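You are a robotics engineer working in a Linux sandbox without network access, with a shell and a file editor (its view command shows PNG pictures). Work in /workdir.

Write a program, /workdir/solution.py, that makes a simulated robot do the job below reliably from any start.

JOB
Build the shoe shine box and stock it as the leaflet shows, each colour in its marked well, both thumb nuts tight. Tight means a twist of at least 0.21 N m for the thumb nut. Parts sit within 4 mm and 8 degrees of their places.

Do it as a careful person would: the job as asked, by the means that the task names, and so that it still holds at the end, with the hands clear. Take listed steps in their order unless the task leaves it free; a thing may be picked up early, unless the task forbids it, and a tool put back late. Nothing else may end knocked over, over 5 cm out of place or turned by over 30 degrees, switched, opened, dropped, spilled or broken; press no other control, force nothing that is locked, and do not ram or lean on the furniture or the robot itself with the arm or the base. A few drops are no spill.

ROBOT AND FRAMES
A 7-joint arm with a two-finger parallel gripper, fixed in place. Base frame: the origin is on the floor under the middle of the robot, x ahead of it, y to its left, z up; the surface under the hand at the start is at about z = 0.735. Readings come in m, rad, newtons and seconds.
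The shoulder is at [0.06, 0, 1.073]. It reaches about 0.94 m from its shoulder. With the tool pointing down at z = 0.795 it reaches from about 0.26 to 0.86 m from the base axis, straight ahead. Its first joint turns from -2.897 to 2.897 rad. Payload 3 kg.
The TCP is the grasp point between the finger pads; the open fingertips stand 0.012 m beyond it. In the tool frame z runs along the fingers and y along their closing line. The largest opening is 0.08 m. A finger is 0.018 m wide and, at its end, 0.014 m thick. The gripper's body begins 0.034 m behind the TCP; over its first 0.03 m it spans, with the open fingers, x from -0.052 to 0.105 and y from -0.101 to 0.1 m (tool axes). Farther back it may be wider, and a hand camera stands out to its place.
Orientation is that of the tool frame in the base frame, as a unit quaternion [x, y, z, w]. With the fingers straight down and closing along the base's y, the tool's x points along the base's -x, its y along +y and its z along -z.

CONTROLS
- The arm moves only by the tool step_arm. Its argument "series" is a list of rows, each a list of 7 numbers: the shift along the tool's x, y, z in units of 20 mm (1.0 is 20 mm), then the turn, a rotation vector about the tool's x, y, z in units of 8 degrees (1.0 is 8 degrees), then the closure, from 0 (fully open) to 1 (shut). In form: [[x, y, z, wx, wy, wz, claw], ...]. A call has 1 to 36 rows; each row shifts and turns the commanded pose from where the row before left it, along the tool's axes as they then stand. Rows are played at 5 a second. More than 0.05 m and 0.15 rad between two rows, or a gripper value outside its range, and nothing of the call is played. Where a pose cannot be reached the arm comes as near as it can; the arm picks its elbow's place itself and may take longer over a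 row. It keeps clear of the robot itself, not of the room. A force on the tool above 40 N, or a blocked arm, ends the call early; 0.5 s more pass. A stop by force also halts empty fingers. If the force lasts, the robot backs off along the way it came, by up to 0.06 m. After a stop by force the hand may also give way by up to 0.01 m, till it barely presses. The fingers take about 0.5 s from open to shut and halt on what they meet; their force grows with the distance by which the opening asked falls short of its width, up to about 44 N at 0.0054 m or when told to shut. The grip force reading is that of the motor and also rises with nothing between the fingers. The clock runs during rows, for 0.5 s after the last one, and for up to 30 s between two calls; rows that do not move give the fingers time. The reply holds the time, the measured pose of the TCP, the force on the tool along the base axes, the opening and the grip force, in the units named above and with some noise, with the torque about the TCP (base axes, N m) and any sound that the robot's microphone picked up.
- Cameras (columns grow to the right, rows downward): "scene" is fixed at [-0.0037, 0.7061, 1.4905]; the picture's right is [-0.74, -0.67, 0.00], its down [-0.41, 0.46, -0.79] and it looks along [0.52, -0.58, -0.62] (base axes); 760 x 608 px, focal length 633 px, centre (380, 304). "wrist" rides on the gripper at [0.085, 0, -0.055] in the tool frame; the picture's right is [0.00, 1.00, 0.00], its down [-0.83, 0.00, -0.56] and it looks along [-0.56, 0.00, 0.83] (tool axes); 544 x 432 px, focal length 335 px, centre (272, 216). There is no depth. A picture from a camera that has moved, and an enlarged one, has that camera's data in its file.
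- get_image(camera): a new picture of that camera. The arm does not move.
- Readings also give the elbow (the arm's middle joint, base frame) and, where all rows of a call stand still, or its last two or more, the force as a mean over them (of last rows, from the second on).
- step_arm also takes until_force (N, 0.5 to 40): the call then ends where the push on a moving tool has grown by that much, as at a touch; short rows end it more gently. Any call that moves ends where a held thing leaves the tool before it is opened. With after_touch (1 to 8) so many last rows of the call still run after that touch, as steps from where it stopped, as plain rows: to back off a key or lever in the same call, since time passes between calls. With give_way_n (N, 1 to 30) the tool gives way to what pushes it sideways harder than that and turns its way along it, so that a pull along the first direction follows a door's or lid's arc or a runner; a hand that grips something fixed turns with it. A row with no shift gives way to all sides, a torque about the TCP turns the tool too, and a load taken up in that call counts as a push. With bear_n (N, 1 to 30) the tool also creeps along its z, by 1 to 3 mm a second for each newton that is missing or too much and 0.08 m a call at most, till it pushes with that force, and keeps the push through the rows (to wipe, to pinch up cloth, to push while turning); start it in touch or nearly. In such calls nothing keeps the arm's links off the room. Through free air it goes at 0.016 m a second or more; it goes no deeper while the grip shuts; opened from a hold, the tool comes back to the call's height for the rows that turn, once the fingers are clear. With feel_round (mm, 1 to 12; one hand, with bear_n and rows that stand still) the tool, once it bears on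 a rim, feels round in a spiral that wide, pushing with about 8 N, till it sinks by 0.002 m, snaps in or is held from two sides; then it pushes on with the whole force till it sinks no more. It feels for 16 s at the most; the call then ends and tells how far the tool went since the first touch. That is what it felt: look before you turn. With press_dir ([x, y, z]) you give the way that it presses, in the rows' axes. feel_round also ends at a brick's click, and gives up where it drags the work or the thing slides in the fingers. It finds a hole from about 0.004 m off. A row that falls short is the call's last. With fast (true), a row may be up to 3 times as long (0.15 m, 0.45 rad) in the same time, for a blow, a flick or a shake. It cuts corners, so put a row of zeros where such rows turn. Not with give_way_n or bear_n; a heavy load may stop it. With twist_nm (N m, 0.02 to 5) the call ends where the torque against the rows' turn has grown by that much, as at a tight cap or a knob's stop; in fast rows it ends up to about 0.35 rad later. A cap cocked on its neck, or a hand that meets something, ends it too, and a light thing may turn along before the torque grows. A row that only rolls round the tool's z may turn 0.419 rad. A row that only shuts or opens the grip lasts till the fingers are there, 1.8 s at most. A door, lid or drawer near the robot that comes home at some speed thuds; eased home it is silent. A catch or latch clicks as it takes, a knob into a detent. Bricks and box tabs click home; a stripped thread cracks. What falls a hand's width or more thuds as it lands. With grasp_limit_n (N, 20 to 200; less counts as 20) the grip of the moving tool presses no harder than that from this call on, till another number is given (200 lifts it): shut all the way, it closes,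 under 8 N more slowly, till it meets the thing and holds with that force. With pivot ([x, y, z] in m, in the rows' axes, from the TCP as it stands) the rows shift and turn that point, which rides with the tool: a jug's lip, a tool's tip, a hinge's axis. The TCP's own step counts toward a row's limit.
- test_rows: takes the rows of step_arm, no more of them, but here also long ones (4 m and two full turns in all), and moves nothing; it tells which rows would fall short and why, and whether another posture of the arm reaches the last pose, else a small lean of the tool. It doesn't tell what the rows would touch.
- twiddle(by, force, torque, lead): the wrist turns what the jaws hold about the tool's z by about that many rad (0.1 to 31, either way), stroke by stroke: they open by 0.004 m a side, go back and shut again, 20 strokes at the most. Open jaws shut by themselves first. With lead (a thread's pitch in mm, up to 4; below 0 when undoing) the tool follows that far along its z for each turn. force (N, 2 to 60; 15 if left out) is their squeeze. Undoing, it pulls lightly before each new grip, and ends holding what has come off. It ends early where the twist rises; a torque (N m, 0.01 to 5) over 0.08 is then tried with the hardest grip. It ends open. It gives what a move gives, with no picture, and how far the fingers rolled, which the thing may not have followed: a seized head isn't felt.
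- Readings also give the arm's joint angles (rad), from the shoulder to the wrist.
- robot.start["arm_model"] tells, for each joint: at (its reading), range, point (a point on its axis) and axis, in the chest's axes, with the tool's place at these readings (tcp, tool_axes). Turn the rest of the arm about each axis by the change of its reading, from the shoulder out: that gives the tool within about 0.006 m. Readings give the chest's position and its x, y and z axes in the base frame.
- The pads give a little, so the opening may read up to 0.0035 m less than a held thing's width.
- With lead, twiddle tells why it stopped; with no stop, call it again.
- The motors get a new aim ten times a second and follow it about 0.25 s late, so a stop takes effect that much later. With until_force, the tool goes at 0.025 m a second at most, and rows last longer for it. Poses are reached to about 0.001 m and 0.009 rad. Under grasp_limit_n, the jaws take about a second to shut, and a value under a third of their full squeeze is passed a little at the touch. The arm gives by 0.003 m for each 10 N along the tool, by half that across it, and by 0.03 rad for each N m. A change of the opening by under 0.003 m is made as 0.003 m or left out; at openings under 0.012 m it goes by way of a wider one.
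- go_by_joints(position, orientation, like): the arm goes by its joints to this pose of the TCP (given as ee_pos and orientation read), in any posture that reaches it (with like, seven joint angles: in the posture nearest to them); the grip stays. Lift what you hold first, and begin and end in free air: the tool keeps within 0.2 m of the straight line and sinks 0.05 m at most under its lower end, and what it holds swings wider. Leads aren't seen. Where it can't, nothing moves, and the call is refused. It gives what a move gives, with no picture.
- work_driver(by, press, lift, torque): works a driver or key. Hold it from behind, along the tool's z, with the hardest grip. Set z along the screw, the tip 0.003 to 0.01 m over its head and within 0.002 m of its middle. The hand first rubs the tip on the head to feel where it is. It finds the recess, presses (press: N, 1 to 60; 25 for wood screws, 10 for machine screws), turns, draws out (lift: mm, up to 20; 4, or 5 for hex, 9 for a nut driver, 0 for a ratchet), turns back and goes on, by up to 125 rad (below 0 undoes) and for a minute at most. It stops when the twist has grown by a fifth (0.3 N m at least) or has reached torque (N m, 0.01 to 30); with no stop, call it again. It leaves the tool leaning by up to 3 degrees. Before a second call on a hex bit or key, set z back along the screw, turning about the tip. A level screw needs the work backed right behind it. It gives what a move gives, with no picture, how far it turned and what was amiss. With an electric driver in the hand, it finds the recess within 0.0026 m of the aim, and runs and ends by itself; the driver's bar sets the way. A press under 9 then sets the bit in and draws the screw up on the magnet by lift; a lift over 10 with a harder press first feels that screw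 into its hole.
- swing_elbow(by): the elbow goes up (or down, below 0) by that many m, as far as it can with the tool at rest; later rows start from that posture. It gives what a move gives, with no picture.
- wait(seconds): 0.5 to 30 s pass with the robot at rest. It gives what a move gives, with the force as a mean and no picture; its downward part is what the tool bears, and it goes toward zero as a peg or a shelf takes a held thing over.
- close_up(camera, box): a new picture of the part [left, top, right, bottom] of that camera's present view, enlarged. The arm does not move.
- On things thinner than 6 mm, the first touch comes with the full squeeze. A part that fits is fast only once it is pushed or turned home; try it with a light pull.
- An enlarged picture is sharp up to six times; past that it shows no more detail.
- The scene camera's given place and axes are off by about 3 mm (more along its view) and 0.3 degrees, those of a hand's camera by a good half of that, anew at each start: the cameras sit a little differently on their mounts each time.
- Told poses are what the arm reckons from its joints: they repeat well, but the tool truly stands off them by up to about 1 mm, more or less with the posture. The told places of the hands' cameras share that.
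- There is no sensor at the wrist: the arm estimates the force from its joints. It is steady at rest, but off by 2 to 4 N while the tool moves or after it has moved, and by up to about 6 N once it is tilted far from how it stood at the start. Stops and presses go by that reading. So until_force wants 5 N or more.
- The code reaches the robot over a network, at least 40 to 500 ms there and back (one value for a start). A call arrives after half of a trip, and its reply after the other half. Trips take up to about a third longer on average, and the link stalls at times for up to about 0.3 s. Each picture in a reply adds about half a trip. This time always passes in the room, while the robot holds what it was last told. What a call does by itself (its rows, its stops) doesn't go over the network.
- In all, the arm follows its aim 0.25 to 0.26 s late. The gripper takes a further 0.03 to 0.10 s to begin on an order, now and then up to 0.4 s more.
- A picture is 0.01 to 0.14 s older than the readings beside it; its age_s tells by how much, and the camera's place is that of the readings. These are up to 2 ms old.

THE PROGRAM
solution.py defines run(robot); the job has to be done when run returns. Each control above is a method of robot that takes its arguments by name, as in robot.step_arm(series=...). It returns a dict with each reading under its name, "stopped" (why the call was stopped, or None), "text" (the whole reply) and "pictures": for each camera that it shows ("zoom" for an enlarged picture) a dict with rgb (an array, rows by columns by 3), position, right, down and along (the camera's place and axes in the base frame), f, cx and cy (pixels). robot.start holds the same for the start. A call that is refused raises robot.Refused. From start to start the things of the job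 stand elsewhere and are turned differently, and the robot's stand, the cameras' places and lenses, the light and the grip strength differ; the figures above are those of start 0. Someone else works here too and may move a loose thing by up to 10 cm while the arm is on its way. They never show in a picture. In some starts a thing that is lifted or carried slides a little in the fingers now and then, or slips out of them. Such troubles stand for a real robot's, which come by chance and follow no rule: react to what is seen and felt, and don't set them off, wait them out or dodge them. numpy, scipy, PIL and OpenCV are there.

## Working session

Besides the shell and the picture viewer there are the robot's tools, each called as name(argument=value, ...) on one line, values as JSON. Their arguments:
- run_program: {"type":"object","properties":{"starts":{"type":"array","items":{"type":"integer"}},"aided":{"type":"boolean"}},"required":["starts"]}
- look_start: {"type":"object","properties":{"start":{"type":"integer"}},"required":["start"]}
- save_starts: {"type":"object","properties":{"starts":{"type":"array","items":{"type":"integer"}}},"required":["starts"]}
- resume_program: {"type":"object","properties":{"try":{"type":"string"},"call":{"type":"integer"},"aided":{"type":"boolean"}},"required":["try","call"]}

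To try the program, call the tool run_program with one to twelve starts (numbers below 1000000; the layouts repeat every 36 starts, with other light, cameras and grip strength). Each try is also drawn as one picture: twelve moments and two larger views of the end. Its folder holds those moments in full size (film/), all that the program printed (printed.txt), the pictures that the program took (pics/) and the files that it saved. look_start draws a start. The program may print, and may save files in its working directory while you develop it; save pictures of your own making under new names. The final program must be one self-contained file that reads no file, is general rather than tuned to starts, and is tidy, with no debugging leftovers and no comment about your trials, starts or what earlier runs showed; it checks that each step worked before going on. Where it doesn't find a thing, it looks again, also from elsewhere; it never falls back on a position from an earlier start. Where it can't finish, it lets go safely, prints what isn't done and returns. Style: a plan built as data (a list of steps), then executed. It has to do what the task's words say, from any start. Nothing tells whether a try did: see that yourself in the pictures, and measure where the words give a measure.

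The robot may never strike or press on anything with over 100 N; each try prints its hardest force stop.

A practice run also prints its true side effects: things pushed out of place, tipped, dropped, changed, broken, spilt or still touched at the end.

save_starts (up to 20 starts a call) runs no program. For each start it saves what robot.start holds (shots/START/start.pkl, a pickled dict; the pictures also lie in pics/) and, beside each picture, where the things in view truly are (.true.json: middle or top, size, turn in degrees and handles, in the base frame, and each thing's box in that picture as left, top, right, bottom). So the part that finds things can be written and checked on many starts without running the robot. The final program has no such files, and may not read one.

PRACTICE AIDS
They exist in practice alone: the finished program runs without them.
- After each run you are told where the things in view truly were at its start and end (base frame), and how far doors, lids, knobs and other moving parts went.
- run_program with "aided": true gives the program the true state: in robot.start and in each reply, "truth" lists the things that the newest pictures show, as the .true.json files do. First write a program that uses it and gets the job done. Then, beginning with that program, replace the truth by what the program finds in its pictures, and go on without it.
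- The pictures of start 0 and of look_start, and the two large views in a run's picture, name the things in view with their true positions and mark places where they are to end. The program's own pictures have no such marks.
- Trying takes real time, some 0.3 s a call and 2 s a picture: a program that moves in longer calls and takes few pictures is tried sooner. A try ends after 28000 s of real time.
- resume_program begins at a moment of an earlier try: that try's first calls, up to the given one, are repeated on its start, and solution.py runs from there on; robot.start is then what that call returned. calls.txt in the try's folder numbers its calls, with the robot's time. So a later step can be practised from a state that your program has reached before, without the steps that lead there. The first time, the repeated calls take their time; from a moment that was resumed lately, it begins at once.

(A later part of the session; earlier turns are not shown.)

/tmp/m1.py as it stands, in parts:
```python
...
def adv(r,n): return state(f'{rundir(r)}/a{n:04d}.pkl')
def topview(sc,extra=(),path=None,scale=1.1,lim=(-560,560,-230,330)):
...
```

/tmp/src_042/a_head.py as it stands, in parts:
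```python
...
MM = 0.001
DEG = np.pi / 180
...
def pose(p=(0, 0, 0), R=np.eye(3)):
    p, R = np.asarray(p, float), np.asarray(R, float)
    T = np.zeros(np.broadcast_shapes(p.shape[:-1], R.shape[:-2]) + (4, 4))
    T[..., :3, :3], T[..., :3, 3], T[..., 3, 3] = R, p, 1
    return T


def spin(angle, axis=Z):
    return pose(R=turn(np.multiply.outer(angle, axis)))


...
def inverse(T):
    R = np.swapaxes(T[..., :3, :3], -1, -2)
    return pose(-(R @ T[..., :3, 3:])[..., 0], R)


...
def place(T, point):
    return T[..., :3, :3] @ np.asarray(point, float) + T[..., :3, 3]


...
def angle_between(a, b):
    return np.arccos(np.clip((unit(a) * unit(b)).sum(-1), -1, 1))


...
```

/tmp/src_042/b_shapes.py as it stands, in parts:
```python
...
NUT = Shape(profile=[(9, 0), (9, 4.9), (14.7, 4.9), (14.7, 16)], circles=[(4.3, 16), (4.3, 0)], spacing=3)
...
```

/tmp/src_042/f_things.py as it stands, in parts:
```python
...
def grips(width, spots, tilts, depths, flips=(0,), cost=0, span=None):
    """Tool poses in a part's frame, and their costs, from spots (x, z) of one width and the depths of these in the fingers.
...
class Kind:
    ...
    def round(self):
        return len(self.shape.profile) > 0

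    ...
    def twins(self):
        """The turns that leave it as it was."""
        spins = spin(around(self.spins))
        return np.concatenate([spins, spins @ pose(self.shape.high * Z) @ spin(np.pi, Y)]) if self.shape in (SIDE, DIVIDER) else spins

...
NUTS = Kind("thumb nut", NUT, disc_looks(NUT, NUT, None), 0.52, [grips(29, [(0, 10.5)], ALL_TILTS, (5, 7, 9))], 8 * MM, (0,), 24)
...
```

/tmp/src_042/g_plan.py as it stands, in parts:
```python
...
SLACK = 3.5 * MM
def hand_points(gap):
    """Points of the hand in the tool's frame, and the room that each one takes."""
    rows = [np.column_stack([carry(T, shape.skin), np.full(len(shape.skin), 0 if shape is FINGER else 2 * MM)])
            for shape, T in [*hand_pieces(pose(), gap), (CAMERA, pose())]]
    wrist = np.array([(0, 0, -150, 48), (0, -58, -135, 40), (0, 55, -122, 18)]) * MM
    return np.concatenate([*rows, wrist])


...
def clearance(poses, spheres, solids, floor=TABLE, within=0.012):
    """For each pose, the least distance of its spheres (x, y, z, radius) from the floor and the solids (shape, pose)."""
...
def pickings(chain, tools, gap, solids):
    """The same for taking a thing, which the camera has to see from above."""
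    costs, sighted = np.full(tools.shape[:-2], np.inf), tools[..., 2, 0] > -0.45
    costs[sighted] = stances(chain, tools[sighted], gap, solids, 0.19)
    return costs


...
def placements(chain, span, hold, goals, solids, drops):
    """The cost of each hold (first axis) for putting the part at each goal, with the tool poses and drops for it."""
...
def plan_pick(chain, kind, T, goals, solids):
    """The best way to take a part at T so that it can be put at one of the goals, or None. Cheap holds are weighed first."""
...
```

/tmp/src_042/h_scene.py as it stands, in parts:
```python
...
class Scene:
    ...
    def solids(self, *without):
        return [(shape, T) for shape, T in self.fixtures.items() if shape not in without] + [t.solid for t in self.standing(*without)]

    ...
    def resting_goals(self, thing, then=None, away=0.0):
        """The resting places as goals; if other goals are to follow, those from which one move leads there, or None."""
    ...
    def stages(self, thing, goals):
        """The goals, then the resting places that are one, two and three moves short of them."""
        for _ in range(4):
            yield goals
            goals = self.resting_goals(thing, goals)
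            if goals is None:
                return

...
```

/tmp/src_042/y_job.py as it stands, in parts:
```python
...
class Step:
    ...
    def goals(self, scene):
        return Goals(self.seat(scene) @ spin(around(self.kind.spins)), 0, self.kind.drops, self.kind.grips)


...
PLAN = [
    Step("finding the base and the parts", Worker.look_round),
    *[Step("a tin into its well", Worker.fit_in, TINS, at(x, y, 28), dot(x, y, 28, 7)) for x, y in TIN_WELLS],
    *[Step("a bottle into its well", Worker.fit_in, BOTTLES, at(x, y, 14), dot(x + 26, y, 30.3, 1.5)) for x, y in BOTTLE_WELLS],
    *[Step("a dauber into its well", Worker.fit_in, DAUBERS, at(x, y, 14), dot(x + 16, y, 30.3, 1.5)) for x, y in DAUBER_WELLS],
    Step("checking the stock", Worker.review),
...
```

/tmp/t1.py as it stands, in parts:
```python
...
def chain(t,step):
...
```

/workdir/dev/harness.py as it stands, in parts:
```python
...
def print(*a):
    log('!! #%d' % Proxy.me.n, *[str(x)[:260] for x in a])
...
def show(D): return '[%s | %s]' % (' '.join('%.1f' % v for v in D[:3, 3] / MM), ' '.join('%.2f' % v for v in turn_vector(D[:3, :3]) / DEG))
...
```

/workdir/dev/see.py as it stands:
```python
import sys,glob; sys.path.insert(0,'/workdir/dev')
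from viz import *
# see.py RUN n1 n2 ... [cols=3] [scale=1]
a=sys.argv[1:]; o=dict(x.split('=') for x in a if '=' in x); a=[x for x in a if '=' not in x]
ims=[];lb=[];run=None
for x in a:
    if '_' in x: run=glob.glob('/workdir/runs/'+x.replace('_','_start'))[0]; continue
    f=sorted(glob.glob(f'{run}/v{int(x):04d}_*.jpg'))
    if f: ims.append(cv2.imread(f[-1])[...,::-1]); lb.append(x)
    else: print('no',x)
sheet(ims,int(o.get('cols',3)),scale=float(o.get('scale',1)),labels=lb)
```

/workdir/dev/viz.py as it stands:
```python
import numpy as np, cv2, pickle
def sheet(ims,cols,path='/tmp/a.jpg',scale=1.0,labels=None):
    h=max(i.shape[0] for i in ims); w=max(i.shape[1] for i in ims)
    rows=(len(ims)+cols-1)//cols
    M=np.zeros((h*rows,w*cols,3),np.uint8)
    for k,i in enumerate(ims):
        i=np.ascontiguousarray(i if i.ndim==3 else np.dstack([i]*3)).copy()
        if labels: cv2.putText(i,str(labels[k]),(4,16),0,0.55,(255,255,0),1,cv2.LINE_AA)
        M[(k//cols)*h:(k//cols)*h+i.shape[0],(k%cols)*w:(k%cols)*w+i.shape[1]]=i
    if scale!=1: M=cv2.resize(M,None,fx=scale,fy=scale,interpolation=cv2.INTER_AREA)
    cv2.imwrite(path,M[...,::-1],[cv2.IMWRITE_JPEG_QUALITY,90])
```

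```bash
cd /workdir; cat src/h_scene.py
```

```text
# ---------------------------------------------------------------------------------------------- keeping track

# Places to look at, as (x, y) in the base's frame, swing from the line of the arm and slant, in degrees.
RACK_SIGHTS = [(-0.37, 0, 0, 30), (-0.37, 0, 40, 12), (-0.37, 0, -55, 15)]
STOCK_SIGHTS = [(0.3, 0, -45, 30), (0.33, 0.12, 0, 25), (0.33, -0.1, 0, 5), (0.35, 0, 45, 25), (0.2, 0.1, 20, 10)]
BASE_SIGHTS = [(0, 0, 90, 30), (0, 0, 0, 5), (0, 0, 0, 45), (0, 0, -90, 30)]
REVIEW_SIGHTS = [(0, 0, 60, 15), (0, 0, -60, 15)]
SURE = 0.45
PILE = 0.155


class Scene:
    """What is known of the table and of the hand's load, and the moves through free air to learn more."""

    def __init__(self, arm, things):
        self.arm, self.things = arm, things
        self.fixtures, self.marks = {}, {}
        self.held = self.in_hand = self.as_taken = self.grips = None
        self.floor = TABLE + 0.27
        self.first_picture = arm.robot.start["pictures"]["wrist"]
        self.lens = self.told_lens = inverse(arm.tool) @ camera_pose(self.first_picture)

    @property
    def base(self):
        return self.fixtures[BASE]

    @property
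    def load(self):
        return self.arm.tool @ self.in_hand

    def standing(self, *without):
        return [thing for thing in self.things if thing.pose is not None and thing is not self.held and thing not in without]

    def loose(self, *without):
        return [thing for thing in self.standing(*without) if thing.step is None]

    def solids(self, *without):
        return [(shape, T) for shape, T in self.fixtures.items() if shape not in without] + [t.solid for t in self.standing(*without)]

    def blockers(self, *without):
        """What may hide things from the camera, the hand's load included."""
        load = [(self.held.kind.shape, self.load)] if self.held and self.held not in without else []
        return [(shape, T) for shape, T in self.solids(*without) if shape not in (RACK, TRAY, LEAFLET)] + load

    def spheres(self):
        load = np.zeros((0, 3)) if self.held is None else carry(self.in_hand, self.held.kind.shape.skin[::3])
        return np.concatenate([hand_points(self.arm.gap), np.column_stack([load, np.zeros(len(load))])])

    def lying_on(self, shape, T, *without):
        """The loose things that the shape would meet if it were lifted from the pose T."""
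        return in_the_way(self.loose(*without), shifted(T, np.outer(np.arange(0.01, 0.1, 0.008), Z)), part_points(shape), -3 * MM)

    def on_tray(self, thing):
        """Poses on the emptiest spots of the tray, upright or lying, with their costs."""
        shape, shoulder = thing.kind.shape, self.arm.chain.shoulder
        spots = carry(self.fixtures[TRAY], box(np.linspace(-90, 90, 7), (-125, -100, -75, -50, -25, 105, 125), (8,)) * MM)
        room = clearance(pose(spots), np.array([[0, 0, 0.03, 0]]), self.solids(thing, TRAY), 0, 0.12)
        costs = 25 * (0.12 - room) + 6 * np.abs(np.linalg.norm((spots - shoulder)[:, :2], axis=1) - 0.55)
        costs += 2.0 * (np.linalg.norm(spots - thing.centre, axis=1) < 0.05) + 3 * (not thing.kind.round)
        yaws = spin(heading(self.fixtures[TRAY][:3, 0]) + around(8))
        attitudes = [(pose(), 0), *[(T @ spin(np.pi / 2, Y), 4) for T in yaws]] if thing.kind.round else [(T, 0) for T in yaws]
        for spot in leaders(spots[:, None], -costs, 0.07, 3):
            for T, cost in attitudes:
                yield shifted(T, spots[spot] - place(T, shape.middle) * (1, 1, 0) - carry(T, shape.corners)[:, 2].min() * Z), costs[spot] + cost

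    def resting_places(self, thing, away=0.0):
        """The free poses, on the tray or in the rack and this far away, in which the thing may be set aside, and their costs."""
        shape = thing.kind.shape
        places = list(self.on_tray(thing)) if TRAY in self.fixtures else []
        if RACK in self.fixtures:
            places += [(T, 0) for T in in_rack(shape, self.fixtures[RACK])] + [(T, 4) for T in on_end_in_rack(shape, self.fixtures[RACK])]
        others = self.solids(thing, RACK)
        free = [(T, cost) for T, cost in places if clearance(shifted(T, 4 * MM * Z), part_points(shape), others, 0) > 3 * MM]
        free = [(T, cost + 4 * sum(np.abs(T - U)[:, 2:].max() < 0.03 for U in thing.rests))
                for T, cost in free if np.linalg.norm(place(T, shape.middle) - thing.centre) >= away]
        if not free:
            raise Trouble(f"there is no room to set the {thing} aside")
        return (np.array(part) for part in zip(*free))

    def resting_goals(self, thing, then=None, away=0.0):
        """The resting places as goals; if other goals are to follow, those from which one move leads there, or None."""
        kind, (poses, costs) = thing.kind, self.resting_places(thing, away)
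        if then:
            moves = [plan_pick(self.arm.chain, kind, T, then, self.solids(thing)) for T in poses]
            costs = costs + [move.cost if move else np.inf for move in moves]
        useful, spins = np.isfinite(costs), spin(around(8 if kind.round else 1))
        if not useful.any():
            return None
        costs = np.repeat(costs[useful] - costs.min(), len(spins))
        return Goals((poses[useful, None] @ spins).reshape(-1, 4, 4), costs, (0,), [*kind.grips, *kind.spare_grips])

    def stages(self, thing, goals):
        """The goals, then the resting places that are one, two and three moves short of them."""
        for _ in range(4):
            yield goals
            goals = self.resting_goals(thing, goals)
            if goals is None:
                return

    # Moving

    def rise(self):
        """Lifts the hand till it and its load pass over everything."""
        way = Z if self.held else way_up(self.arm.aim)
        lift = rise(self.arm.aim, self.spheres(), 0) / way[2]
        if lift > 3 * MM:
            self.check(self.arm.move(shifted(self.arm.aim, lift * way)))

    def travel(self, q):
        for stop in route(self.arm.chain, self.arm.q, q, self.spheres(), self.solids(), self.floor):
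            self.check(self.arm.jump(stop))

    def lose(self, thing, near):
        thing.pose, thing.near, thing.step = None, near, None

    def miss(self, thing):
        """Notes that the thing is not where it was taken to be."""
        thing.misses.append(thing.centre)
        self.lose(thing, thing.centre if thing.near is None else thing.near)

    def check(self, stopped=None):
        """Raises if the load has gone or a move was stopped."""
        if self.held and self.arm.gap < self.grips.width - 5.5 * MM:
            thing, self.held = self.held, None
            ends = np.array([place(T @ self.in_hand, thing.kind.shape.middle) for T in (self.arm.before, self.arm.tool)])
            self.lose(thing, ends.mean(0))
            thing.guesses = [T for T in thing.guesses if np.abs(place(T, thing.kind.shape.middle) - ends)[:, :2].max() < 0.03]
            raise Trouble(f"the {thing} has left the fingers")
        if stopped:
            raise Trouble(f"the arm was stopped: {stopped}")

    # Looking

    def picture(self, points=None):
        """A view from where the hand stands, enlarged on the points if there are any."""
        arm, box = self.arm, None
        if points is not None:
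            size = np.array(self.first_picture["rgb"].shape[1::-1])
            pixels = np.clip(View(self.first_picture, arm.tool, arm.gap, self.lens).project(points), 0, size)
            share = np.clip((np.ptp(pixels, axis=0) / size).max(), 0.2, 1)
            corner = np.clip((pixels.min(0) + pixels.max(0) - share * size) / 2, 0, (1 - share) * size)
            box = [int(v) for v in (*corner, *(corner + share * size))] if share < 0.85 else None
        reply = arm.robot.close_up(camera="wrist", box=box) if box else arm.robot.get_image(camera="wrist")
        picture = reply["pictures"]["zoom" if box else "wrist"]
        arm.retrim((camera_pose(picture) @ inverse(self.told_lens))[:3, :3])
        return View(picture, arm.tool, arm.gap, self.lens)

    def gaze(self, target, swing, slant, distance, points=None):
        """The view of a target from about this swing, slant (degrees) and distance, in a list; none if out of reach."""
        chain = self.arm.chain
        farther, share, more = grid((0, 0.05, 0.12), (1, 0.7, 0.4), (0, 10, -10, 20, 30))
        axes = tool_axes(heading(target - chain.shoulder) + share * swing * DEG, (slant + more) * DEG)
        tools = pose(target, axes @ turn(np.pi / 2 * Z)) @ pose(np.outer(-distance - farther, Z)) @ inverse(self.lens)
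        q, room = chain.postures(tools)
        free = (room > 0.08) & (clearance(tools, self.spheres(), self.solids(), self.floor, 0.03) > 0.02)
        free &= arm_clearance(chain, q, self.solids()) > 0.035
        if not free.any():
            return []
        self.travel(q[np.where(free, 20 * farther + 3 * (1 - share) + np.abs(more) / 15, np.inf).argmin()])
        self.arm.pause()
        return [self.picture(points)]

    def tour(self, sights, distance=0.42):
        return [view for x, y, *angles in sights for view in self.gaze(place(self.base, (x, y, 0.025)), *angles, distance)]

    def find_flat(self, shape, survey, **search):
        """The best fit of a shape that lies level, either way round."""
        poses = [T @ spin(angle) for T in survey.by_outline(shape, **search) for angle in (0, np.pi)]
        return max((fit(shape, T, survey.views, [8, 8, 0, 0, 0, 3], reaches=(8, 5, 3)) for T in poses), key=lambda f: f.quality)

    def find_base(self):
        """Sweeps the table ever more widely till the base shows, and returns the views."""
        shoulder, views = self.arm.chain.shoulder, []
        ahead = heading(self.arm.tool[:3, 3] - shoulder)
        for swings in ((0, -40, 40), (20, -20), (65, -65), (90, -90)):
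            for swing in swings:
                views += self.gaze(np.append((shoulder + 0.58 * level(ahead + swing * DEG))[:2], TABLE), 0, 20, 0.58)
            found = self.find_flat(BASE, Survey(views), count=3)
            if found.quality > SURE:
                self.fixtures[BASE] = found.pose
                return views
        raise Trouble("the base is nowhere to be seen")

    def find_leaflet(self, views):
        """The leaflet stands in the way behind the base; the hand keeps high unless it is found."""
        attitudes = turn(np.outer(heading(self.base[:3, 0]) + np.linspace(-0.6, 0.6, 9), Z))
        spots = carry(self.base, box(np.linspace(-0.3, 0.3, 11), np.linspace(0.12, 0.42, 6), (0.05,)))
        poses, _ = Survey(views, 0).by_paint(Look(LEAFLET_FOOT, attitudes, (0, 0, 1)), "white", spots, 5)
        found = max((fit(LEAFLET, T, views, [8, 8, 0, 0, 0, 3], reaches=(8, 5, 3)) for T in poses), key=lambda f: f.quality)
        if found.quality > SURE:
            self.fixtures[LEAFLET], self.floor = found.pose, HIGH - 0.03

    def read_marks(self, steps, views):
        """Notes for each of the steps, all of one kind, the paint that its well is marked with."""
        paints = [thing.paint for thing in self.things if thing.kind is steps[0].kind]
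        shown = np.zeros((len(steps), len(paints)))
        for view in views:
            maps = paint_maps(view)[1]
            for row, step in enumerate(steps):
                points = carry(self.base, step.mark)
                pixels = view.project(points[view.shows(points, self.blockers(BASE))])[None]
                shown[row] += [sample(maps[paint], pixels).sum() if pixels.size else 0 for paint in paints]
        for row, column in zip(*linear_sum_assignment(shown / (shown.sum(1, keepdims=True) + 500), maximize=True)):
            self.marks[steps[row]] = paints[column]

    def hints(self, kind):
        """The poses in which the rack or a well would hold a part of this kind."""
        wells = [step.seat(self) for step in self.marks if step.kind is kind]
        return [*wells, *(in_rack(kind.shape, self.fixtures[RACK]) if RACK in self.fixtures else ())]

    def identify(self, survey, things):
        identify(survey, [t for t in things if t.pose is None], self.solids(RACK, TRAY), self.hints)

    def explore(self, plan):
        """Finds the base, learns how the camera sits, and finds everything else."""
        self.check(self.arm.move(shifted(self.arm.aim, max(TABLE + 0.41 - self.arm.aim[2, 3], 0) * Z)))
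        sweep = self.find_base()
        rack, stock = self.tour(RACK_SIGHTS), self.tour(STOCK_SIGHTS)
        self.find_leaflet(sweep + stock[-1:] + rack[:1])
        near = self.tour(BASE_SIGHTS, 0.3)
        found, mount = calibrate(self.base, sweep + rack + stock + near, [])
        self.fixtures[BASE], self.lens = found.pose, self.lens @ mount
        rack, stock = Survey(rack), Survey(stock)
        tray = self.find_flat(TRAY, stock, avoid=[self.base], count=3)
        rest = self.find_flat(REST, rack, heights=[0.018], avoid=[self.base])
        if tray.quality > SURE:
            self.fixtures[TRAY] = tray.pose
        if rest.quality > SURE:
            self.fixtures[RACK] = next(t for t in self.things if t.kind is RESTS).pose = rest.pose
        for survey, is_round in ((rack, False), (stock, True)):
            self.identify(survey, [t for t in self.things if t.kind.round == is_round])
        for kind in dict.fromkeys(step.kind for step in plan if step.mark is not None):
            self.read_marks([step for step in plan if step.kind is kind], near)

    def search(self, thing):
        """Looks round where the thing was last, then all over the table, and yields whenever it has a pose to try."""
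        if thing.pose is not None:
            yield
        while thing.guesses:
            thing.pose = thing.guesses.pop()
            yield
        places = [] if thing.near is None else [np.append(thing.near[:2], TABLE + 0.02)]
        places += list(carry(self.base, box((0.3, 0.5, 0, -0.36), (0.12, -0.12), (0.02,))))
        for target in sorted(places, key=lambda p: np.linalg.norm(p - places[0])):
            views = [view for angles in ((-60, 22), (0, 12), (60, 22)) for view in self.gaze(target, *angles, 0.4)]
            for survey in [Survey(views, PILE)] * 2 if views else ():
                self.identify(survey, self.things)
                if thing.pose is None:
                    break
                yield

    # Measuring

    def refit(self, thing, views, millimetres=3, degrees=5):
        return fit(thing.kind.shape, thing.pose, views, thing.kind.leeway(millimetres, degrees), self.blockers(thing), (4, 2.5, 1.5, 1.5))

    def locate(self, thing, views):
        """The best fit near the thing's pose. The nearest one stands unless one round it is better."""
        kind, blockers, found = thing.kind, self.blockers(thing), self.refit(thing, views)
        starts = kind.neighbours(thing.pose)
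        if kind.panel and len(views) > 1:
            covers, _ = Survey(views, PILE).by_cover(kind.plate, thing.paint, thing.centre[None], 4, blockers)
            starts += [U for T in covers for U in kind.lookalikes(T)]
        for _ in range(3):
            other = best_fit(kind.shape, starts, views, kind.leeway(4, 6), blockers)
            other = fit(kind.shape, other.pose, views, kind.leeway(1, 1), blockers, (1.5,))
            if other.weight < found.weight + (0.01 if kind.panel else 0.025):
                break
            found, starts = other, kind.neighbours(other.pose)
        return found._replace(pose=kind.upright(found.pose))

    def surroundings(self, thing, margin):
        shape = thing.kind.shape
        return carry(thing.pose, box(*np.transpose([shape.low - margin, shape.high + margin])))

    def inspect(self, thing):
        """Measures a thing from two sides, or three if it isn't upright, and searches for it if it has gone."""
        for _ in self.search(thing):
            sights = [(-50, 25), (50, 25)] if thing.pose[2, 2] > 0.99 else [(-55, 22), (0, 45), (55, 22)]
            distance, points = 0.3 if thing.kind.round else 0.36, self.surroundings(thing, 0.04)
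            views = [view for angles in sights for view in self.gaze(thing.centre, *angles, distance, points)]
            found = self.locate(thing, views) if views else None
            others = [t.solid for t in self.standing(thing)]
            if found and found.quality > thing.kind.sure and overlap(thing.kind.shape, found.pose, others) < 0.2:
                thing.pose, thing.guesses = found.pose, []
                if angle_between(thing.pose[:3, 2], Z) < 3 * DEG:
                    thing.pose = pose(thing.pose[:3, 3], tip_onto(thing.pose[:3, 2], Z) @ thing.pose[:3, :3])
                    thing.pose = self.refit(thing, views, 1, 0).pose
                return views
            self.miss(thing)
        raise Trouble(f"the {thing} is nowhere to be seen")

    def set_base(self, T):
        """What is in the base goes along with it."""
        change = T @ inverse(self.base)
        self.fixtures[BASE] = T
        for thing in self.things:
            if thing.step:
                thing.pose = change @ thing.pose

    def refit_base(self, views):
        """Measures the base anew, and finds it again if it has been moved; returns whether enough of it showed."""
        found = fit(BASE, self.base, views, [2, 2, 2, 0.1, 0.1, 0.5], self.blockers(BASE), (3, 2, 1.2))
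        if found.count <= 60:
            return False
        farther = fit(BASE, self.base, views, [5, 5, 1, 0.1, 0.1, 2], self.blockers(BASE), (8, 5, 3, 2, 1.2))
        found = farther if farther.quality > found.quality + 0.03 else found
        if found.quality < SURE:
            self.rise()
            views = self.tour(BASE_SIGHTS)
            poses = [T @ spin(np.pi * (T[:3, 0] @ self.base[:3, 0] < 0)) for T in Survey(views).by_outline(BASE, count=8)]
            for T in poses:
                self.set_base(T)
                again = fit(BASE, T, views, [8, 8, 0, 0, 0, 3], self.blockers(BASE), (8, 5, 3))
                found = max(found, again, key=lambda f: f.quality)
            self.set_base(found.pose)
            raise Trouble("the base was not where it had been")
        self.set_base(found.pose)
        return True

    def refit_load(self, views, margin=0.05):
        """Measures how the held thing sits in the fingers, taking it to have slid or swung only if that fits better by the margin."""
        kind, tool = self.held.kind, self.arm.tool
        up = unit(Z - tool[:3, 1] * tool[2, 1])
        pinch = pose(place(tool, 4 * MM * Z), np.column_stack([np.cross(tool[:3, 1], up), tool[:3, 1], up]))
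        steady, loose = ([2, 0.7, 0.05, 0.3, 0.2, 0], [3, 0.7, 4, 0.3, 5, 0]) if kind.round else (
            [0.05, 0.7, 0.05, 0, 0.03, 0.1], [0.25, 0.7, 4, 0, 5, 0.1])
        fits = [fit(kind.shape, T, views, steady, (), (3, 2, 1.5, 1), inverse(T) @ pinch) for T in (tool @ self.as_taken, self.load)]
        found = max(fits, key=lambda f: f.quality)
        starts, centre = [found.pose], inverse(found.pose) @ pinch
        if found.quality < kind.sure + 0.2:
            sink, swing = grid(np.array([0, 4, 8, 13]) * MM, np.array([0, 5, -5, 11, -11, 19, -19, 30, -30]) * DEG)
            starts = pinch @ pose(np.outer(-sink, Z)) @ spin(swing, Y) @ inverse(centre)
        slid = best_fit(kind.shape, starts, views, loose, (), centre)
        if slid.quality > found.quality + margin:
            found = slid
        self.in_hand = inverse(tool) @ found.pose
        return found
```

```bash
cd /workdir; sed -n '/STEP 19/,$p' runs/043_start141/log.txt | grep -v -E 'refit ' | cut -c1-200 | head -34; python dev/see.py 043_141 848 875 902 cols=3; grep -h 'locate red' runs/04[23]*/log.txt | awk '{v=$(NF-2); gsub(/\]/,"",v); if (v>90||v<-90) print}' | wc -l;  grep -h 'locate red' runs/04[23]*/log.txt | wc -l
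```

```text
STEP 19  a thumb nut onto its stud call 798 cpu 194
   #807 locate yellow thumb nut q0.75 n288 [-0.3 -0.9 -0.2 | -2.79 1.71 0.00] tilt 48
   #807 advance yellow thumb nut at [288.1 164.1 6.9 | 1.06 -73.40 -162.94] cpu 195
!  #807 take yellow thumb nut cost 8.6 gap 43 hold [6.9 0.0 16.3 | 0.00 50.00 0.00] tool z [ 0.15 -0.13 -0.98]
   #815 shut gap 28.8 force [-0.95 -0.91  2.23]
   T #816 held thumb nut in tool [-1.1  0.3 10.6], believed [-1.9  0.  10.6] tilt 48
   #817 lifted gap 28.8
   #817 gap 28.8
   #818 load q0.65 n46 [-0.6 -0.2 0.6 | -0.00 -0.00 0.00]
   #820 go_by_joints: heard: thud / stopped: the held thing left the tool; the commanded pose is now the measured one [0.4, 1.3, 1.5] [-0.22, 0.17, -0.19]
   T #820 thumb nut moved [0.819, 0.284, 0.938] -> [0.728, 0.26, 0.751] tilt 48 -> 180 yaw -166.0 -> 98.0 (tcp [0.77 0.31 0.95])
!! #820 lost yellow thumb nut near [0.79 0.29 0.94]
!! #820 a thumb nut onto its stud: the yellow thumb nut has left the fingers
STEP 19  a thumb nut onto its stud call 821 cpu 196
   #833 identify ['yellow thumb nut [0.73 0.26 0.75] t1']
   #839 locate yellow thumb nut q0.71 n273 [0.3 0.0 20.1 | 179.71 -0.00 -1.78] tilt 180
   #848 locate yellow thumb nut q0.72 n409 [-0.1 0.0 -0.1 | -0.04 -0.12 0.00] tilt 180
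   #848 advance yellow thumb nut at [240.7 88.6 24.1 | 165.78 69.58 -0.39] cpu 200
!! #848 make room yellow thumb nut
!! #848 push yellow thumb nut gap 0 n 6 move [-40.0 1.1 -0.0 | -0.00 -0.00 -0.00]
   T #856 thumb nut moved [0.728, 0.26, 0.751] -> [0.702, 0.288, 0.751] tilt 180 -> 180 yaw 98.0 -> 110.0 (tcp [0.72 0.27 0.76])
!! #856 lost yellow thumb nut near [0.7  0.29 0.75]
   #869 identify ['yellow thumb nut [0.7  0.29 0.75] t2']
   #875 locate yellow thumb nut q0.71 n272 [0.3 0.3 20.8 | 177.82 0.00 -0.23] tilt 180
   #875 advance yellow thumb nut at [201.8 89.2 24.2 | 68.81 -165.94 -0.21] cpu 319
!! #875 make room yellow thumb nut
!! #875 push yellow thumb nut gap 80 n 7 move [-23.5 41.9 -0.1 | -0.00 -0.00 -0.00]
!! #883 lost yellow thumb nut near [0.72 0.34 0.75]
   #896 identify ['yellow thumb nut [0.71 0.33 0.74] t1']
   #902 locate yellow thumb nut q0.71 n273 [-0.1 -0.2 20.5 | -179.60 -0.00 -0.72] tilt 180
   #902 advance yellow thumb nut at [177.8 124.8 16.3 | 165.87 69.62 0.38] cpu 436
!! #902 make room yellow thumb nut
!! #902 a thumb nut onto its stud: there is no way to take the yellow thumb nut
STEP 19  a thumb nut onto its stud call 903 cpu 481
63
144
```

View /tmp/a.jpg

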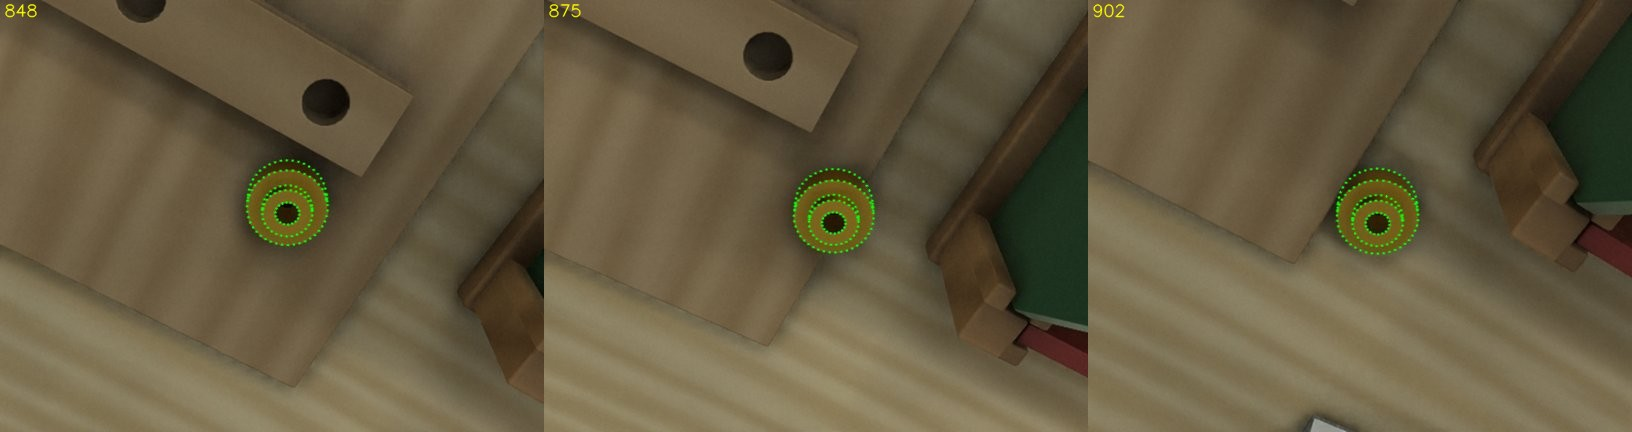

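```bash
cd /workdir; grep -h 'locate red' runs/04[23]*/log.txt | sed -E 's/.*\| [-0-9.]+ [-0-9.]+ ([-0-9.]+)\].*/\1/' | awk '$1>90||$1<-90' | wc -l; cat dev/lib.py | head -40; sed -n '1,140p' src/f_things.py
```

```text
2
import sys,pickle,glob,time,os
sys.path.insert(0,'/workdir/dev')
from viz import *
for _f in sorted(glob.glob('/workdir/src/[a-y]_*.py')): exec(compile(open(_f).read(),_f,'exec'))
np.set_printoptions(precision=3,suppress=True,linewidth=170)
def logs():
    return {int(f.split('start')[1].split('/')[0]):f for f in sorted(glob.glob('/workdir/runs/01[0-3]*/log.pkl'))}
def load(k):
    L=pickle.load(open(logs()[k],'rb')); V=[]
    for p in L:
        v=View(p,p['T'],p['gap'],inverse(p['T'])@camera_pose(p)); v.tag=p['tag']; V.append(v)
    truth=[]
    for p in L:
        for t in p['truth'] or []:
            if not any(t['name']==u['name'] and np.allclose(t['centre'],u['centre'],atol=.004) for u in truth): truth.append(t)
    return V,truth
def draw(view,things,blockers=(),scale=1):
    im=cv2.resize(view.rgb,None,fx=scale,fy=scale,interpolation=cv2.INTER_CUBIC)
    for shape,T in things:
        p=carry(T,shape.edges(place(inverse(T),view.eye))[0]); p=p[view.shows(p,blockers)]
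        for u in (view.project(p)+.5)*scale-.5: cv2.circle(im,(int(u[0]*16),int(u[1]*16)),12,(0,255,0),-1,cv2.LINE_AA,4)
    return im
def ortho_img(view,T,xs,ys,z=0):
    P=np.stack(np.broadcast_arrays(xs[None,:],ys[:,None],z),-1)
    px=view.project(carry(T,P.reshape(-1,3)).reshape(P.shape))
    return sample(view.rgb,px)*view.frames(px)[...,None].astype(np.uint8)
def calibrated(k):
    V,truth=load(k)
    b=[t for t in truth if t['name']=='shine box base'][0]
    B=flat(*b['centre'][:2],b['yaw']*DEG)
    C=[v for v in V if v.tag[-1]!='z']
    f,m=calibrate(B,C,[])
    for v in V:
        if v not in C: v.pose=v.pose@m
    return V,truth,f,m
def crop(v,c,things=(),r=0.055,n=200):
    u=v.project(c); h=r*v.f/np.linalg.norm(c-v.eye); s=n/(2*h)
    im=cv2.warpAffine(v.rgb,np.array([[s,0,n/2-s*u[0]],[0,s,n/2-s*u[1]]]),(n,n),flags=cv2.INTER_CUBIC)
    for S,T in things:
        p=carry(T,S.edges(place(inverse(T),v.eye))[0])


# ---------------------------------------------------------------------------------------------- the things

# A look is one way in which a thing may stand or lie: the piece of it that shows, the attitudes to start from,
# how freely these vary about its three axes, and the paint that shows if it isn't the thing's own.
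Look = namedtuple("Look", "shape attitudes sway paint", defaults=[None])


def tipped(degrees, count):
    return np.concatenate([turn(np.outer(around(count), Z)) @ turn(angle * DEG * X) for angle in degrees])


def disc_looks(top, shape, underside):
    return [Look(top, tipped([0], 1), (0, 0, 0)), Look(top, tipped([18], 8), (0.5, 0.5, 0)), Look(top, tipped([50, 90], 12), (1, 1, 0)),
            Look(shape, tipped([180], 1), (0, 0, 0), underside), Look(shape, tipped([95, 130, 160], 12), (1, 1, 0), underside)]


def stick_looks(top, shape):
    return [Look(top, tipped([0], 1), (0, 0, 0)), Look(shape, tipped([65, 80, 90], 24), (1, 1, 0)),
            Look(shape, tipped([20, 45, 115, 145, 180], 12), (1, 1, 0))]


def panel_looks(shape):
    return [Look(shape, tipped([0], 48), (0, 0, 1))]


Grips = namedtuple("Grips", "width span holds costs")


def grips(width, spots, tilts, depths, flips=(0,), cost=0, span=None):
    """Tool poses in a part's frame, and their costs, from spots (x, z) of one width and the depths of these in the fingers.

    The span is the widest place that the fingers pass on their way there.
    """
    spot, tilt, depth, flip = grid(range(len(spots)), tilts, depths, flips)
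    x, z = np.array(spots)[spot].T
    poses = flat(x * MM, 0, flip * np.pi, z * MM) @ pose(R=tool_axes(0 * tilt, tilt * DEG)) @ pose(np.outer(-depth * MM, Z))
    costs = np.minimum((tilt / 30) ** 2, 1.5 + np.abs(tilt) / 30) + (x / 45) ** 2 + (depth - min(depths)) / 2.5 + spot / 20
    return Grips(width * MM, (span or width) * MM, poses, cost + costs)


def edge_grips(xs):
    """Grips across the width of a long panel that lies on either face; the farther the fingertips sink past its middle, the better."""
    x, tilt, sink, face, flip = grid(xs, np.array([0, 15, -15, 25, -25, 33, -33, 40, -40]) * DEG, (7, 2.6, 0), (1, -1), (0, 1))
    frames = flat(x * MM, 0, 0 * x, 26 * MM) @ spin(face * np.pi / 2, X) @ spin(flip * np.pi)
    heights = (12 * np.cos(tilt) + 9 * np.abs(np.sin(tilt)) - sink) * MM
    return Grips(52 * MM, 52 * MM, frames @ pose(np.outer(heights, Z), tool_axes(0 * tilt, tilt)), 4.5 - sink / 3.5 + (x / 70) ** 2)


@dataclass(eq=False)
class Kind:
    """A kind of part. A fit of it counts from the quality sure on.

    Its seat takes it from entry above its place on; it may be let go as much as a drop too high.
    The spare grips serve only to lay it better.
    """
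    name: str
    shape: Shape
    looks: list
    sure: float
    grips: list
    entry: float
    drops: tuple = (0,)
    spins: int = 1
    spare_grips: tuple = ()

    @property
    def panel(self):
        return self.shape in (SIDE, DIVIDER, END)

    @property
    def plate(self):
        """The painted part of a panel."""
        return SIDE_PLATE if self.shape is SIDE else self.shape

    @property
    def round(self):
        return len(self.shape.profile) > 0

    @property
    def twins(self):
        """The turns that leave it as it was."""
        spins = spin(around(self.spins))
        return np.concatenate([spins, spins @ pose(self.shape.high * Z) @ spin(np.pi, Y)]) if self.shape in (SIDE, DIVIDER) else spins

    def upright(self, T):
        """Of the poses that are the same as T, one that stands on its foot as far as any does."""
        same = T @ self.twins
        return same[np.round(same[:, 2, 2], 3).argmax()]

    def lookalikes(self, T):
        """The pose, and the turned one that has nearly the same outline."""
        middle = pose(self.shape.middle)
        turned = {SIDE: spin(np.pi), REST: spin(np.pi), **dict.fromkeys((TIN, NUT), middle @ spin(np.pi, X) @ inverse(middle))}
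        return [T, T @ turned[self.shape]] if self.shape in turned else [T]

    def neighbours(self, T):
        """The poses that a fit at T may have been taken for."""
        ways, middle = level(around(6)), pose(self.shape.middle)
        poses = list(shifted(T, np.concatenate([9 * ways, np.outer((-14, -7, 0, 7, 14), Z)]) * MM))
        if self.panel:
            foot = pose(np.append(place(T, self.shape.middle)[:2], carry(T, self.shape.corners)[:, 2].min()))
            poses += list(foot @ spin(np.array([3, -3, 6, -6, 9, -9]) * DEG, unit(np.cross(Z, T[:3, 1]))) @ inverse(foot) @ T)
            shifts = np.concatenate([np.outer(np.arange(-32, 33, 8), X), np.outer((-7, 7), Y)])
        else:
            poses += list(T @ middle @ pose(R=turn(15 * DEG * ways)) @ inverse(middle))
            shifts = np.outer((-5, 0, 5), Z)
        return poses + [V for U in self.lookalikes(T) for V in U @ pose(shifts * MM)]

    def leeway(self, millimetres, degrees):
        return [millimetres] * 3 + [degrees, degrees, 0 if self.round else degrees]


ALL_TILTS = np.array([0, *np.outer([10, 20, 30, 40, 50, 60, 75, 90, 105, 120, 135, 155, 180], (1, -1)).ravel()])
SOME_TILTS = ALL_TILTS[:7]

TINS = Kind("tin", TIN, disc_looks(LID, TIN, "steel"), 0.55, [grips(44, [(0, 14), (0, 10.5)], ALL_TILTS, (5, 8, 10))], 7.7 * MM, (0, 3 * MM), 24)
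BOTTLES = Kind("bottle", BOTTLE, stick_looks(BOTTLE, BOTTLE), 0.42,
               [grips(21, [(0, 83)], ALL_TILTS, (3, 7)), grips(30, [(0, 50), (0, 35), (0, 18)], ALL_TILTS[7:], (2, 7), cost=0.5)],
               16 * MM, (0,), 24)
DAUBERS = Kind("dauber", DAUBER, stick_looks(BRUSH, DAUBER), 0.36,
               [grips(24, [(0, 65)], ALL_TILTS, (3, 6, 8)), grips(14, [(0, 40), (0, 25), (0, 12)], ALL_TILTS[9:], (3, 7), cost=2, span=24)],
               16 * MM, (0,), 24)
NUTS = Kind("thumb nut", NUT, disc_looks(NUT, NUT, None), 0.52, [grips(29, [(0, 10.5)], ALL_TILTS, (5, 7, 9))], 8 * MM, (0,), 24)
SIDES = Kind("side panel", SIDE, panel_looks(SIDE), 0.5,
             [grips(8, [(x, z) for z in (36, 43) for x in (24, -24, 34, -34, 46, -46)], SOME_TILTS, (3, 6), (0, 1))],
             54 * MM, (0, 4 * MM), 1,
             (edge_grips((0, 35, -35, 70, -70, 100, -100)),
              grips(8, [(x, 36) for x in (75, -75, 118, -118)], ALL_TILTS[:11], (4,), (0, 1), cost=-1)))
DIVIDERS = Kind("divider", DIVIDER, panel_looks(DIVIDER), 0.5,
                [grips(8, [(x, z) for z in (40, 46) for x in (0, 21, -21)], SOME_TILTS, (3, 7))],
                52 * MM, (0, 4 * MM, 8 * MM, 12 * MM), 2,
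                (edge_grips((0, 25, -25, 50, -50)), grips(8, [(50, 36), (-50, 36)], ALL_TILTS[:11], (4,), cost=1)))
ENDS = Kind("end panel", END, panel_looks(END), 0.5,
            [grips(8, [(x, z) for z in (110, 117) for x in (0, 18, -18, 24, -24)], SOME_TILTS, (3, 6))], 54 * MM, (0, 4 * MM), 2)
RESTS = Kind("foot rest", REST, [Look(SOLE, tipped([0], 72), (0.5, 0.3, 1)), Look(SOLE, tipped([-60, -30, 30, 60], 36), (3, 1, 1))], 0.48,
             [grips(54, [(x, 6) for x in (0, 20, -20, 45, -45)], SOME_TILTS, (6, 8), (0, 1))], 28 * MM)
```

```bash
cd /workdir; sed -n '40,80p' dev/lib.py; cat /tmp/m1.py; grep -n "NUT\b" src/b_shapes.py; grep -n -B2 -A8 "^FINGER\|^PALM\|^CAMERA\|def hand_pieces" src/b_shapes.py | head -50;  grep -H 'locate red' runs/04[23]*/log.txt | grep -E ' -?1[0-9][0-9]\.[0-9]+\]'
```

```text
        p=carry(T,S.edges(place(inverse(T),v.eye))[0])
        for w in (v.project(p)-u)*s+n/2: cv2.circle(im,(int(w[0]*16),int(w[1]*16)),8,(0,255,0),-1,cv2.LINE_AA,4)
    return im
for _i, _s in enumerate(PLAN): globals()['STEP%d' % _i] = _s
def state(path):
    class U(pickle.Unpickler):
        def persistent_load(s,k): return None if k=='robot' else globals()[k]
    return U(open(path,'rb')).load()
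def show(D): return '[%s | %s]' % (' '.join('%.1f' % v for v in D[:3, 3] / MM), ' '.join('%.2f' % v for v in turn_vector(D[:3, :3]) / DEG))
def rundir(r): return glob.glob('/workdir/runs/'+r.replace('_','_start'))[0]
def pic(r,n):
    d=rundir(r); v,fx,things,held,in_hand,truth=state(f'{d}/p{n:04d}.pkl')
    fs=sorted((f for f in glob.glob(f'{d}/pics/*.png') if 'scene' not in f and '/000_' not in f),key=lambda f:int(os.path.basename(f).split('_')[0]))
    ps=pics(r); v.rgb=cv2.imread(fs[len(fs)-len(ps)+ps.index(n)])[...,::-1].copy(); v.blurs={}
    v.fx,v.things,v.held,v.in_hand,v.truth=fx,things,held,in_hand,truth
    return v
def pics(r): return sorted(int(f[-8:-4]) for f in glob.glob(rundir(r)+'/p*.pkl'))
def worker(r,n):
    ns=[int(f[-8:-4]) for f in glob.glob(rundir(r)+'/s*.pkl')]; n=max(m for m in ns if m<=n)
    return state(f'{rundir(r)}/s{n:04d}.pkl')
import sys; sys.path.insert(0,'/workdir/dev')
from lib import *
def adv(r,n): return state(f'{rundir(r)}/a{n:04d}.pkl')
def topview(sc,extra=(),path=None,scale=1.1,lim=(-560,560,-230,330)):
    W,H=int((lim[1]-lim[0])*scale),int((lim[3]-lim[2])*scale); im=np.full((H,W,3),235,np.uint8)
    px=lambda p:np.column_stack([(p[:,0]/MM-lim[0])*scale,(lim[3]-p[:,1]/MM)*scale]).astype(np.int32)
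    B=inverse(sc.base)
    items=[(s,T,(150,120,80)) for s,T in sc.fixtures.items()]+[(*t.solid,dict(black=(0,0,0),brown=(130,60,20),cream=(200,190,130),blue=(0,0,255),white=(130,130,130),red=(255,0,0),yellow=(210,180,0),green=(0,150,0))[t.paint]) for t in sc.standing()]+list(extra)
    for s,T,c in items:
        for planes,(lo,hi) in zip(s.planes,s.bounds):
            P=s.corners[(np.abs((s.corners@planes[:,:3].T+planes[:,3]).max(1))<1e-5)]
            cv2.polylines(im,[cv2.convexHull(px(carry(B@T,P)))],True,c,1,cv2.LINE_AA)
    return im
def hand(T,gap,c=(255,0,255)): return [(s,U,c) for s,U in [*hand_pieces(T,gap),(CAMERA,T)]]
if __name__=='__main__':
  for n in (232,261):
    w=adv('033_78',n); sc=w.scene; t=[t for t in sc.things if t.kind is BOTTLES and t.paint=='white'][0]
    step=[s for s in PLAN if s.kind is BOTTLES and sc.marks[s]=='white'][0]
    print(show(inverse(sc.base)@t.pose),place(inverse(sc.base),w.arm.chain.shoulder))
    for k,g in enumerate(sc.stages(t,step.goals(sc))):
        t0=time.time(); m=plan_pick(w.arm.chain,t.kind,t.pose,g,sc.solids(t))
        print(k,len(g.poses),m and round(m.cost,1),'%.0fs'%(time.time()-t0),[((place(inverse(sc.base),place(T,BOTTLE.middle))/MM).round()[:2].tolist(),(inverse(sc.base)@T)[:3,2].round(1).tolist()) for T in g.poses[::8]] if k in(1,) else '')
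  sheet([topview(sc)],1)
144:NUT = Shape(profile=[(9, 0), (9, 4.9), (14.7, 4.9), (14.7, 16)], circles=[(4.3, 16), (4.3, 0)], spacing=3)
162-LEAFLET_FOOT = Shape(blocks=[np.concatenate([box((-210, 210), (0, 1), (4,)), box((-210, 210), (55, 56), (100,))])], spacing=10)
163-
164:FINGER = Shape(plain=[box((-9, 9), (0, 14), (-7, 12)),
165-                      np.concatenate([box((-9, 9), (1, 15), (-7,)), box((-10.5, 10.5), (2, 27), (-25, -34))])], spacing=5)
166:PALM = Shape(plain=[np.concatenate([box((-19, 19), (-101, 101), (-34,)), box((-26, 26), (-102, 102), (-60, -112)),
167-                                    box((-31.6, 31.6), (-40, 40), (-100, -112))]),
168-                    box((-53, -29), (-16, 16), (-83, -46))], spacing=11)
169:CAMERA = Shape(plain=[box((73, 108), (-13, 13), (-83, -49)),
170-                      np.concatenate([box((25, 35), (-5, 5), (-99, -89)), box((75, 85), (-5, 5), (-77, -67))])], spacing=11)
runs/042_start119/log.txt:   #378 locate red side panel q0.79 n457 [0.3 -1.1 0.1 | 0.05 1.95 179.97] tilt 0
runs/042_start127/log.txt:   #454 locate red side panel q0.77 n428 [0.3 0.1 -1.1 | 0.08 -0.22 -179.97] tilt 0
```

```bash
cd /workdir; export OMP_NUM_THREADS=1 OPENBLAS_NUM_THREADS=1; cat > /tmp/q1.py <<'E'
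import sys; sys.path.insert(0,'/tmp')
from m1 import *
w=adv('043_141',848); sc=w.scene; t=[t for t in sc.things if t.kind is NUTS and not t.step][0]
step=PLAN[19]
print(show(inverse(sc.base)@t.pose),place(inverse(sc.base),w.arm.chain.shoulder))
for k,g in enumerate(sc.stages(t,step.goals(sc))):
    t0=time.time(); m=plan_pick(w.arm.chain,t.kind,t.pose,g,sc.solids(t))
    print(k,len(g.poses),m and round(m.cost,1),'%.0fs'%(time.time()-t0),sorted({int(angle_between(T[:3,2],Z)/DEG) for T in g.poses}), g.costs[::8].round(1))
g=sc.resting_goals(t); m=plan_pick(w.arm.chain,t.kind,t.pose,g,sc.solids(t)); print('any',m and m.cost)
gr=NUTS.grips[0]
for h,c in zip(gr.holds,gr.costs):
    tools=t.pose@NUTS.twins@h
    if tools[:,2,2].min()>-0.3: continue
    own=clearance(h[None],hand_points(gr.span+2*SLACK),[(NUT,pose())],-1)[0]
    p=pickings(w.arm.chain,tools,gr.span+2*SLACK,sc.solids(t))
    pl=placements(w.arm.chain,gr.span,h[None],g.poses,sc.solids(t),(0,))[0][0]
    print(show(h@spin(np.pi,Y)),round(c,1),'own %.1f'%(own/MM),'pick',np.isfinite(p).sum(),p.min().round(1),'room %.1f'%(clearance(tools,hand_points(gr.span+2*SLACK),sc.solids(t)).max()/MM),'place',np.isfinite(pl).sum())
sheet([topview(sc)],1)
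E
python /tmp/q1.py
```

```text
[240.7 88.6 24.1 | 165.78 69.58 -0.39] [-0.043 -0.569  0.34 ]Traceback (most recent call last):
  File "/tmp/q1.py", line 8, in <module>
    print(k,len(g.poses),m and round(m.cost,1),'%.0fs'%(time.time()-t0),sorted({int(angle_between(T[:3,2],Z)/DEG) for T in g.poses}), g.costs[::8].round(1))
                                                                                                                                      ~~~~~~~^^^^^
TypeError: 'int' object is not subscriptable
```

View /tmp/a.jpg

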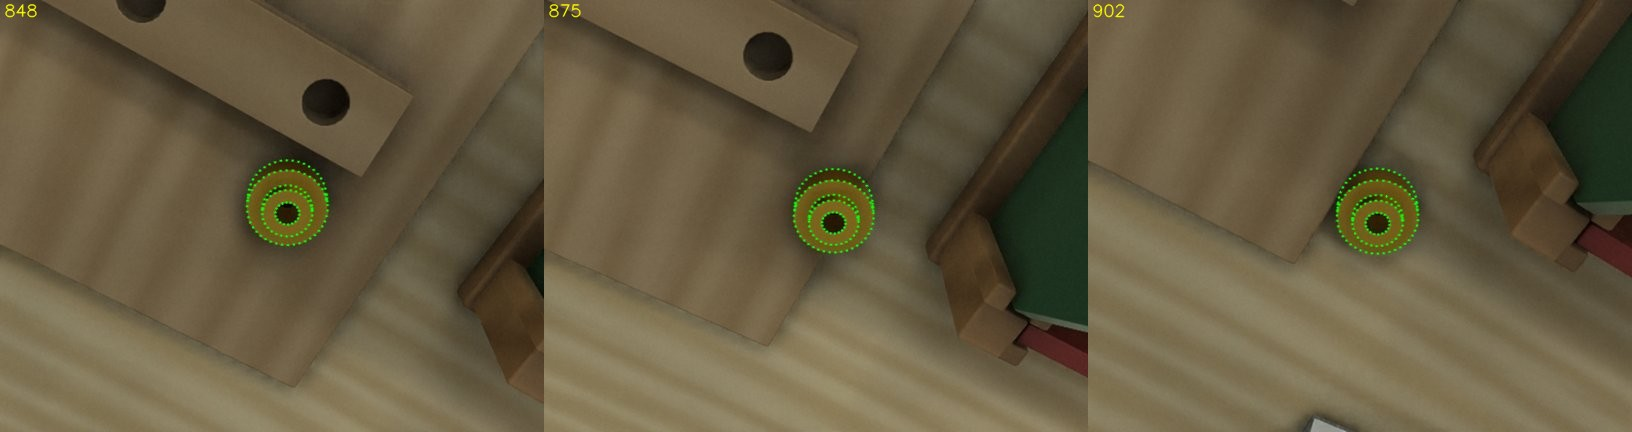

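```bash
cd /workdir; export OMP_NUM_THREADS=1 OPENBLAS_NUM_THREADS=1; sed -i 's/, g.costs\[::8\].round(1))/)/' /tmp/q1.py; python /tmp/q1.py
```

```text
[240.7 88.6 24.1 | 165.78 69.58 -0.39] [-0.043 -0.569  0.34 ]
0 24 None 0s [0]
1 200 None 0s [0, 89]
2 216 None 0s [0, 89]
3 216 None 0s [0, 89]
any None
[-4.3 0.0 8.0 | -0.00 -120.00 -0.00] 5.5 own 3.4 pick 0 inf room -9.2 place 20
[-6.1 0.0 7.0 | -0.00 -120.00 -0.00] 6.3 own 3.4 pick 0 inf room -8.2 place 20
[-7.8 0.0 6.0 | -0.00 -120.00 -0.00] 7.1 own 3.3 pick 0 inf room -7.2 place 20
[4.3 0.0 8.0 | 0.00 120.00 0.00] 5.5 own 3.4 pick 0 inf room -55.0 place 23
[6.1 0.0 7.0 | 0.00 120.00 0.00] 6.3 own 3.4 pick 0 inf room -54.0 place 23
[7.8 0.0 6.0 | 0.00 120.00 0.00] 7.1 own 3.3 pick 0 inf room -53.0 place 23
[-3.5 0.0 7.0 | -0.00 -135.00 -0.00] 6.0 own 3.4 pick 0 inf room -3.5 place 0
[-4.9 0.0 5.6 | -0.00 -135.00 -0.00] 6.8 own 3.3 pick 0 inf room -3.3 place 0
[-6.4 0.0 4.1 | -0.00 -135.00 -0.00] 7.6 own 3.3 pick 0 inf room -3.4 place 0
[3.5 0.0 7.0 | 0.00 135.00 0.00] 6.0 own 3.4 pick 0 inf room -26.6 place 18
[4.9 0.0 5.6 | 0.00 135.00 0.00] 6.8 own 3.3 pick 0 inf room -25.2 place 18
[6.4 0.0 4.1 | 0.00 135.00 0.00] 7.6 own 3.3 pick 0 inf room -23.8 place 18
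[-2.1 0.0 6.0 | -0.00 -155.00 -0.00] 6.7 own 3.3 pick 0 inf room -4.0 place 0
[-3.0 0.0 4.2 | -0.00 -155.00 -0.00] 7.5 own 3.3 pick 0 inf room -3.2 place 0
[-3.8 0.0 2.3 | -0.00 -155.00 -0.00] 8.3 own 3.3 pick 0 inf room -1.4 place 0
[2.1 0.0 6.0 | 0.00 155.00 0.00] 6.7 own 3.3 pick 0 inf room -4.0 place 0
[3.0 0.0 4.2 | 0.00 155.00 0.00] 7.5 own 3.3 pick 0 inf room -3.2 place 0
[3.8 0.0 2.3 | 0.00 155.00 0.00] 8.3 own 3.3 pick 0 inf room -1.4 place 0
[0.0 0.0 5.5 | 0.00 180.00 0.00] 7.5 own 3.6 pick 0 inf room -1.9 place 0
[0.0 0.0 3.5 | 0.00 180.00 0.00] 8.3 own 3.6 pick 0 inf room 0.1 place 0
[0.0 0.0 1.5 | 0.00 180.00 0.00] 9.1 own 3.6 pick 0 inf room 0.7 place 0
[0.0 0.0 5.5 | 0.00 180.00 0.00] 7.5 own 3.6 pick 0 inf room -1.9 place 0
[0.0 0.0 3.5 | 0.00 180.00 0.00] 8.3 own 3.6 pick 0 inf room 0.1 place 0
[0.0 0.0 1.5 | 0.00 180.00 0.00] 9.1 own 3.6 pick 0 inf room 0.7 place 0
```

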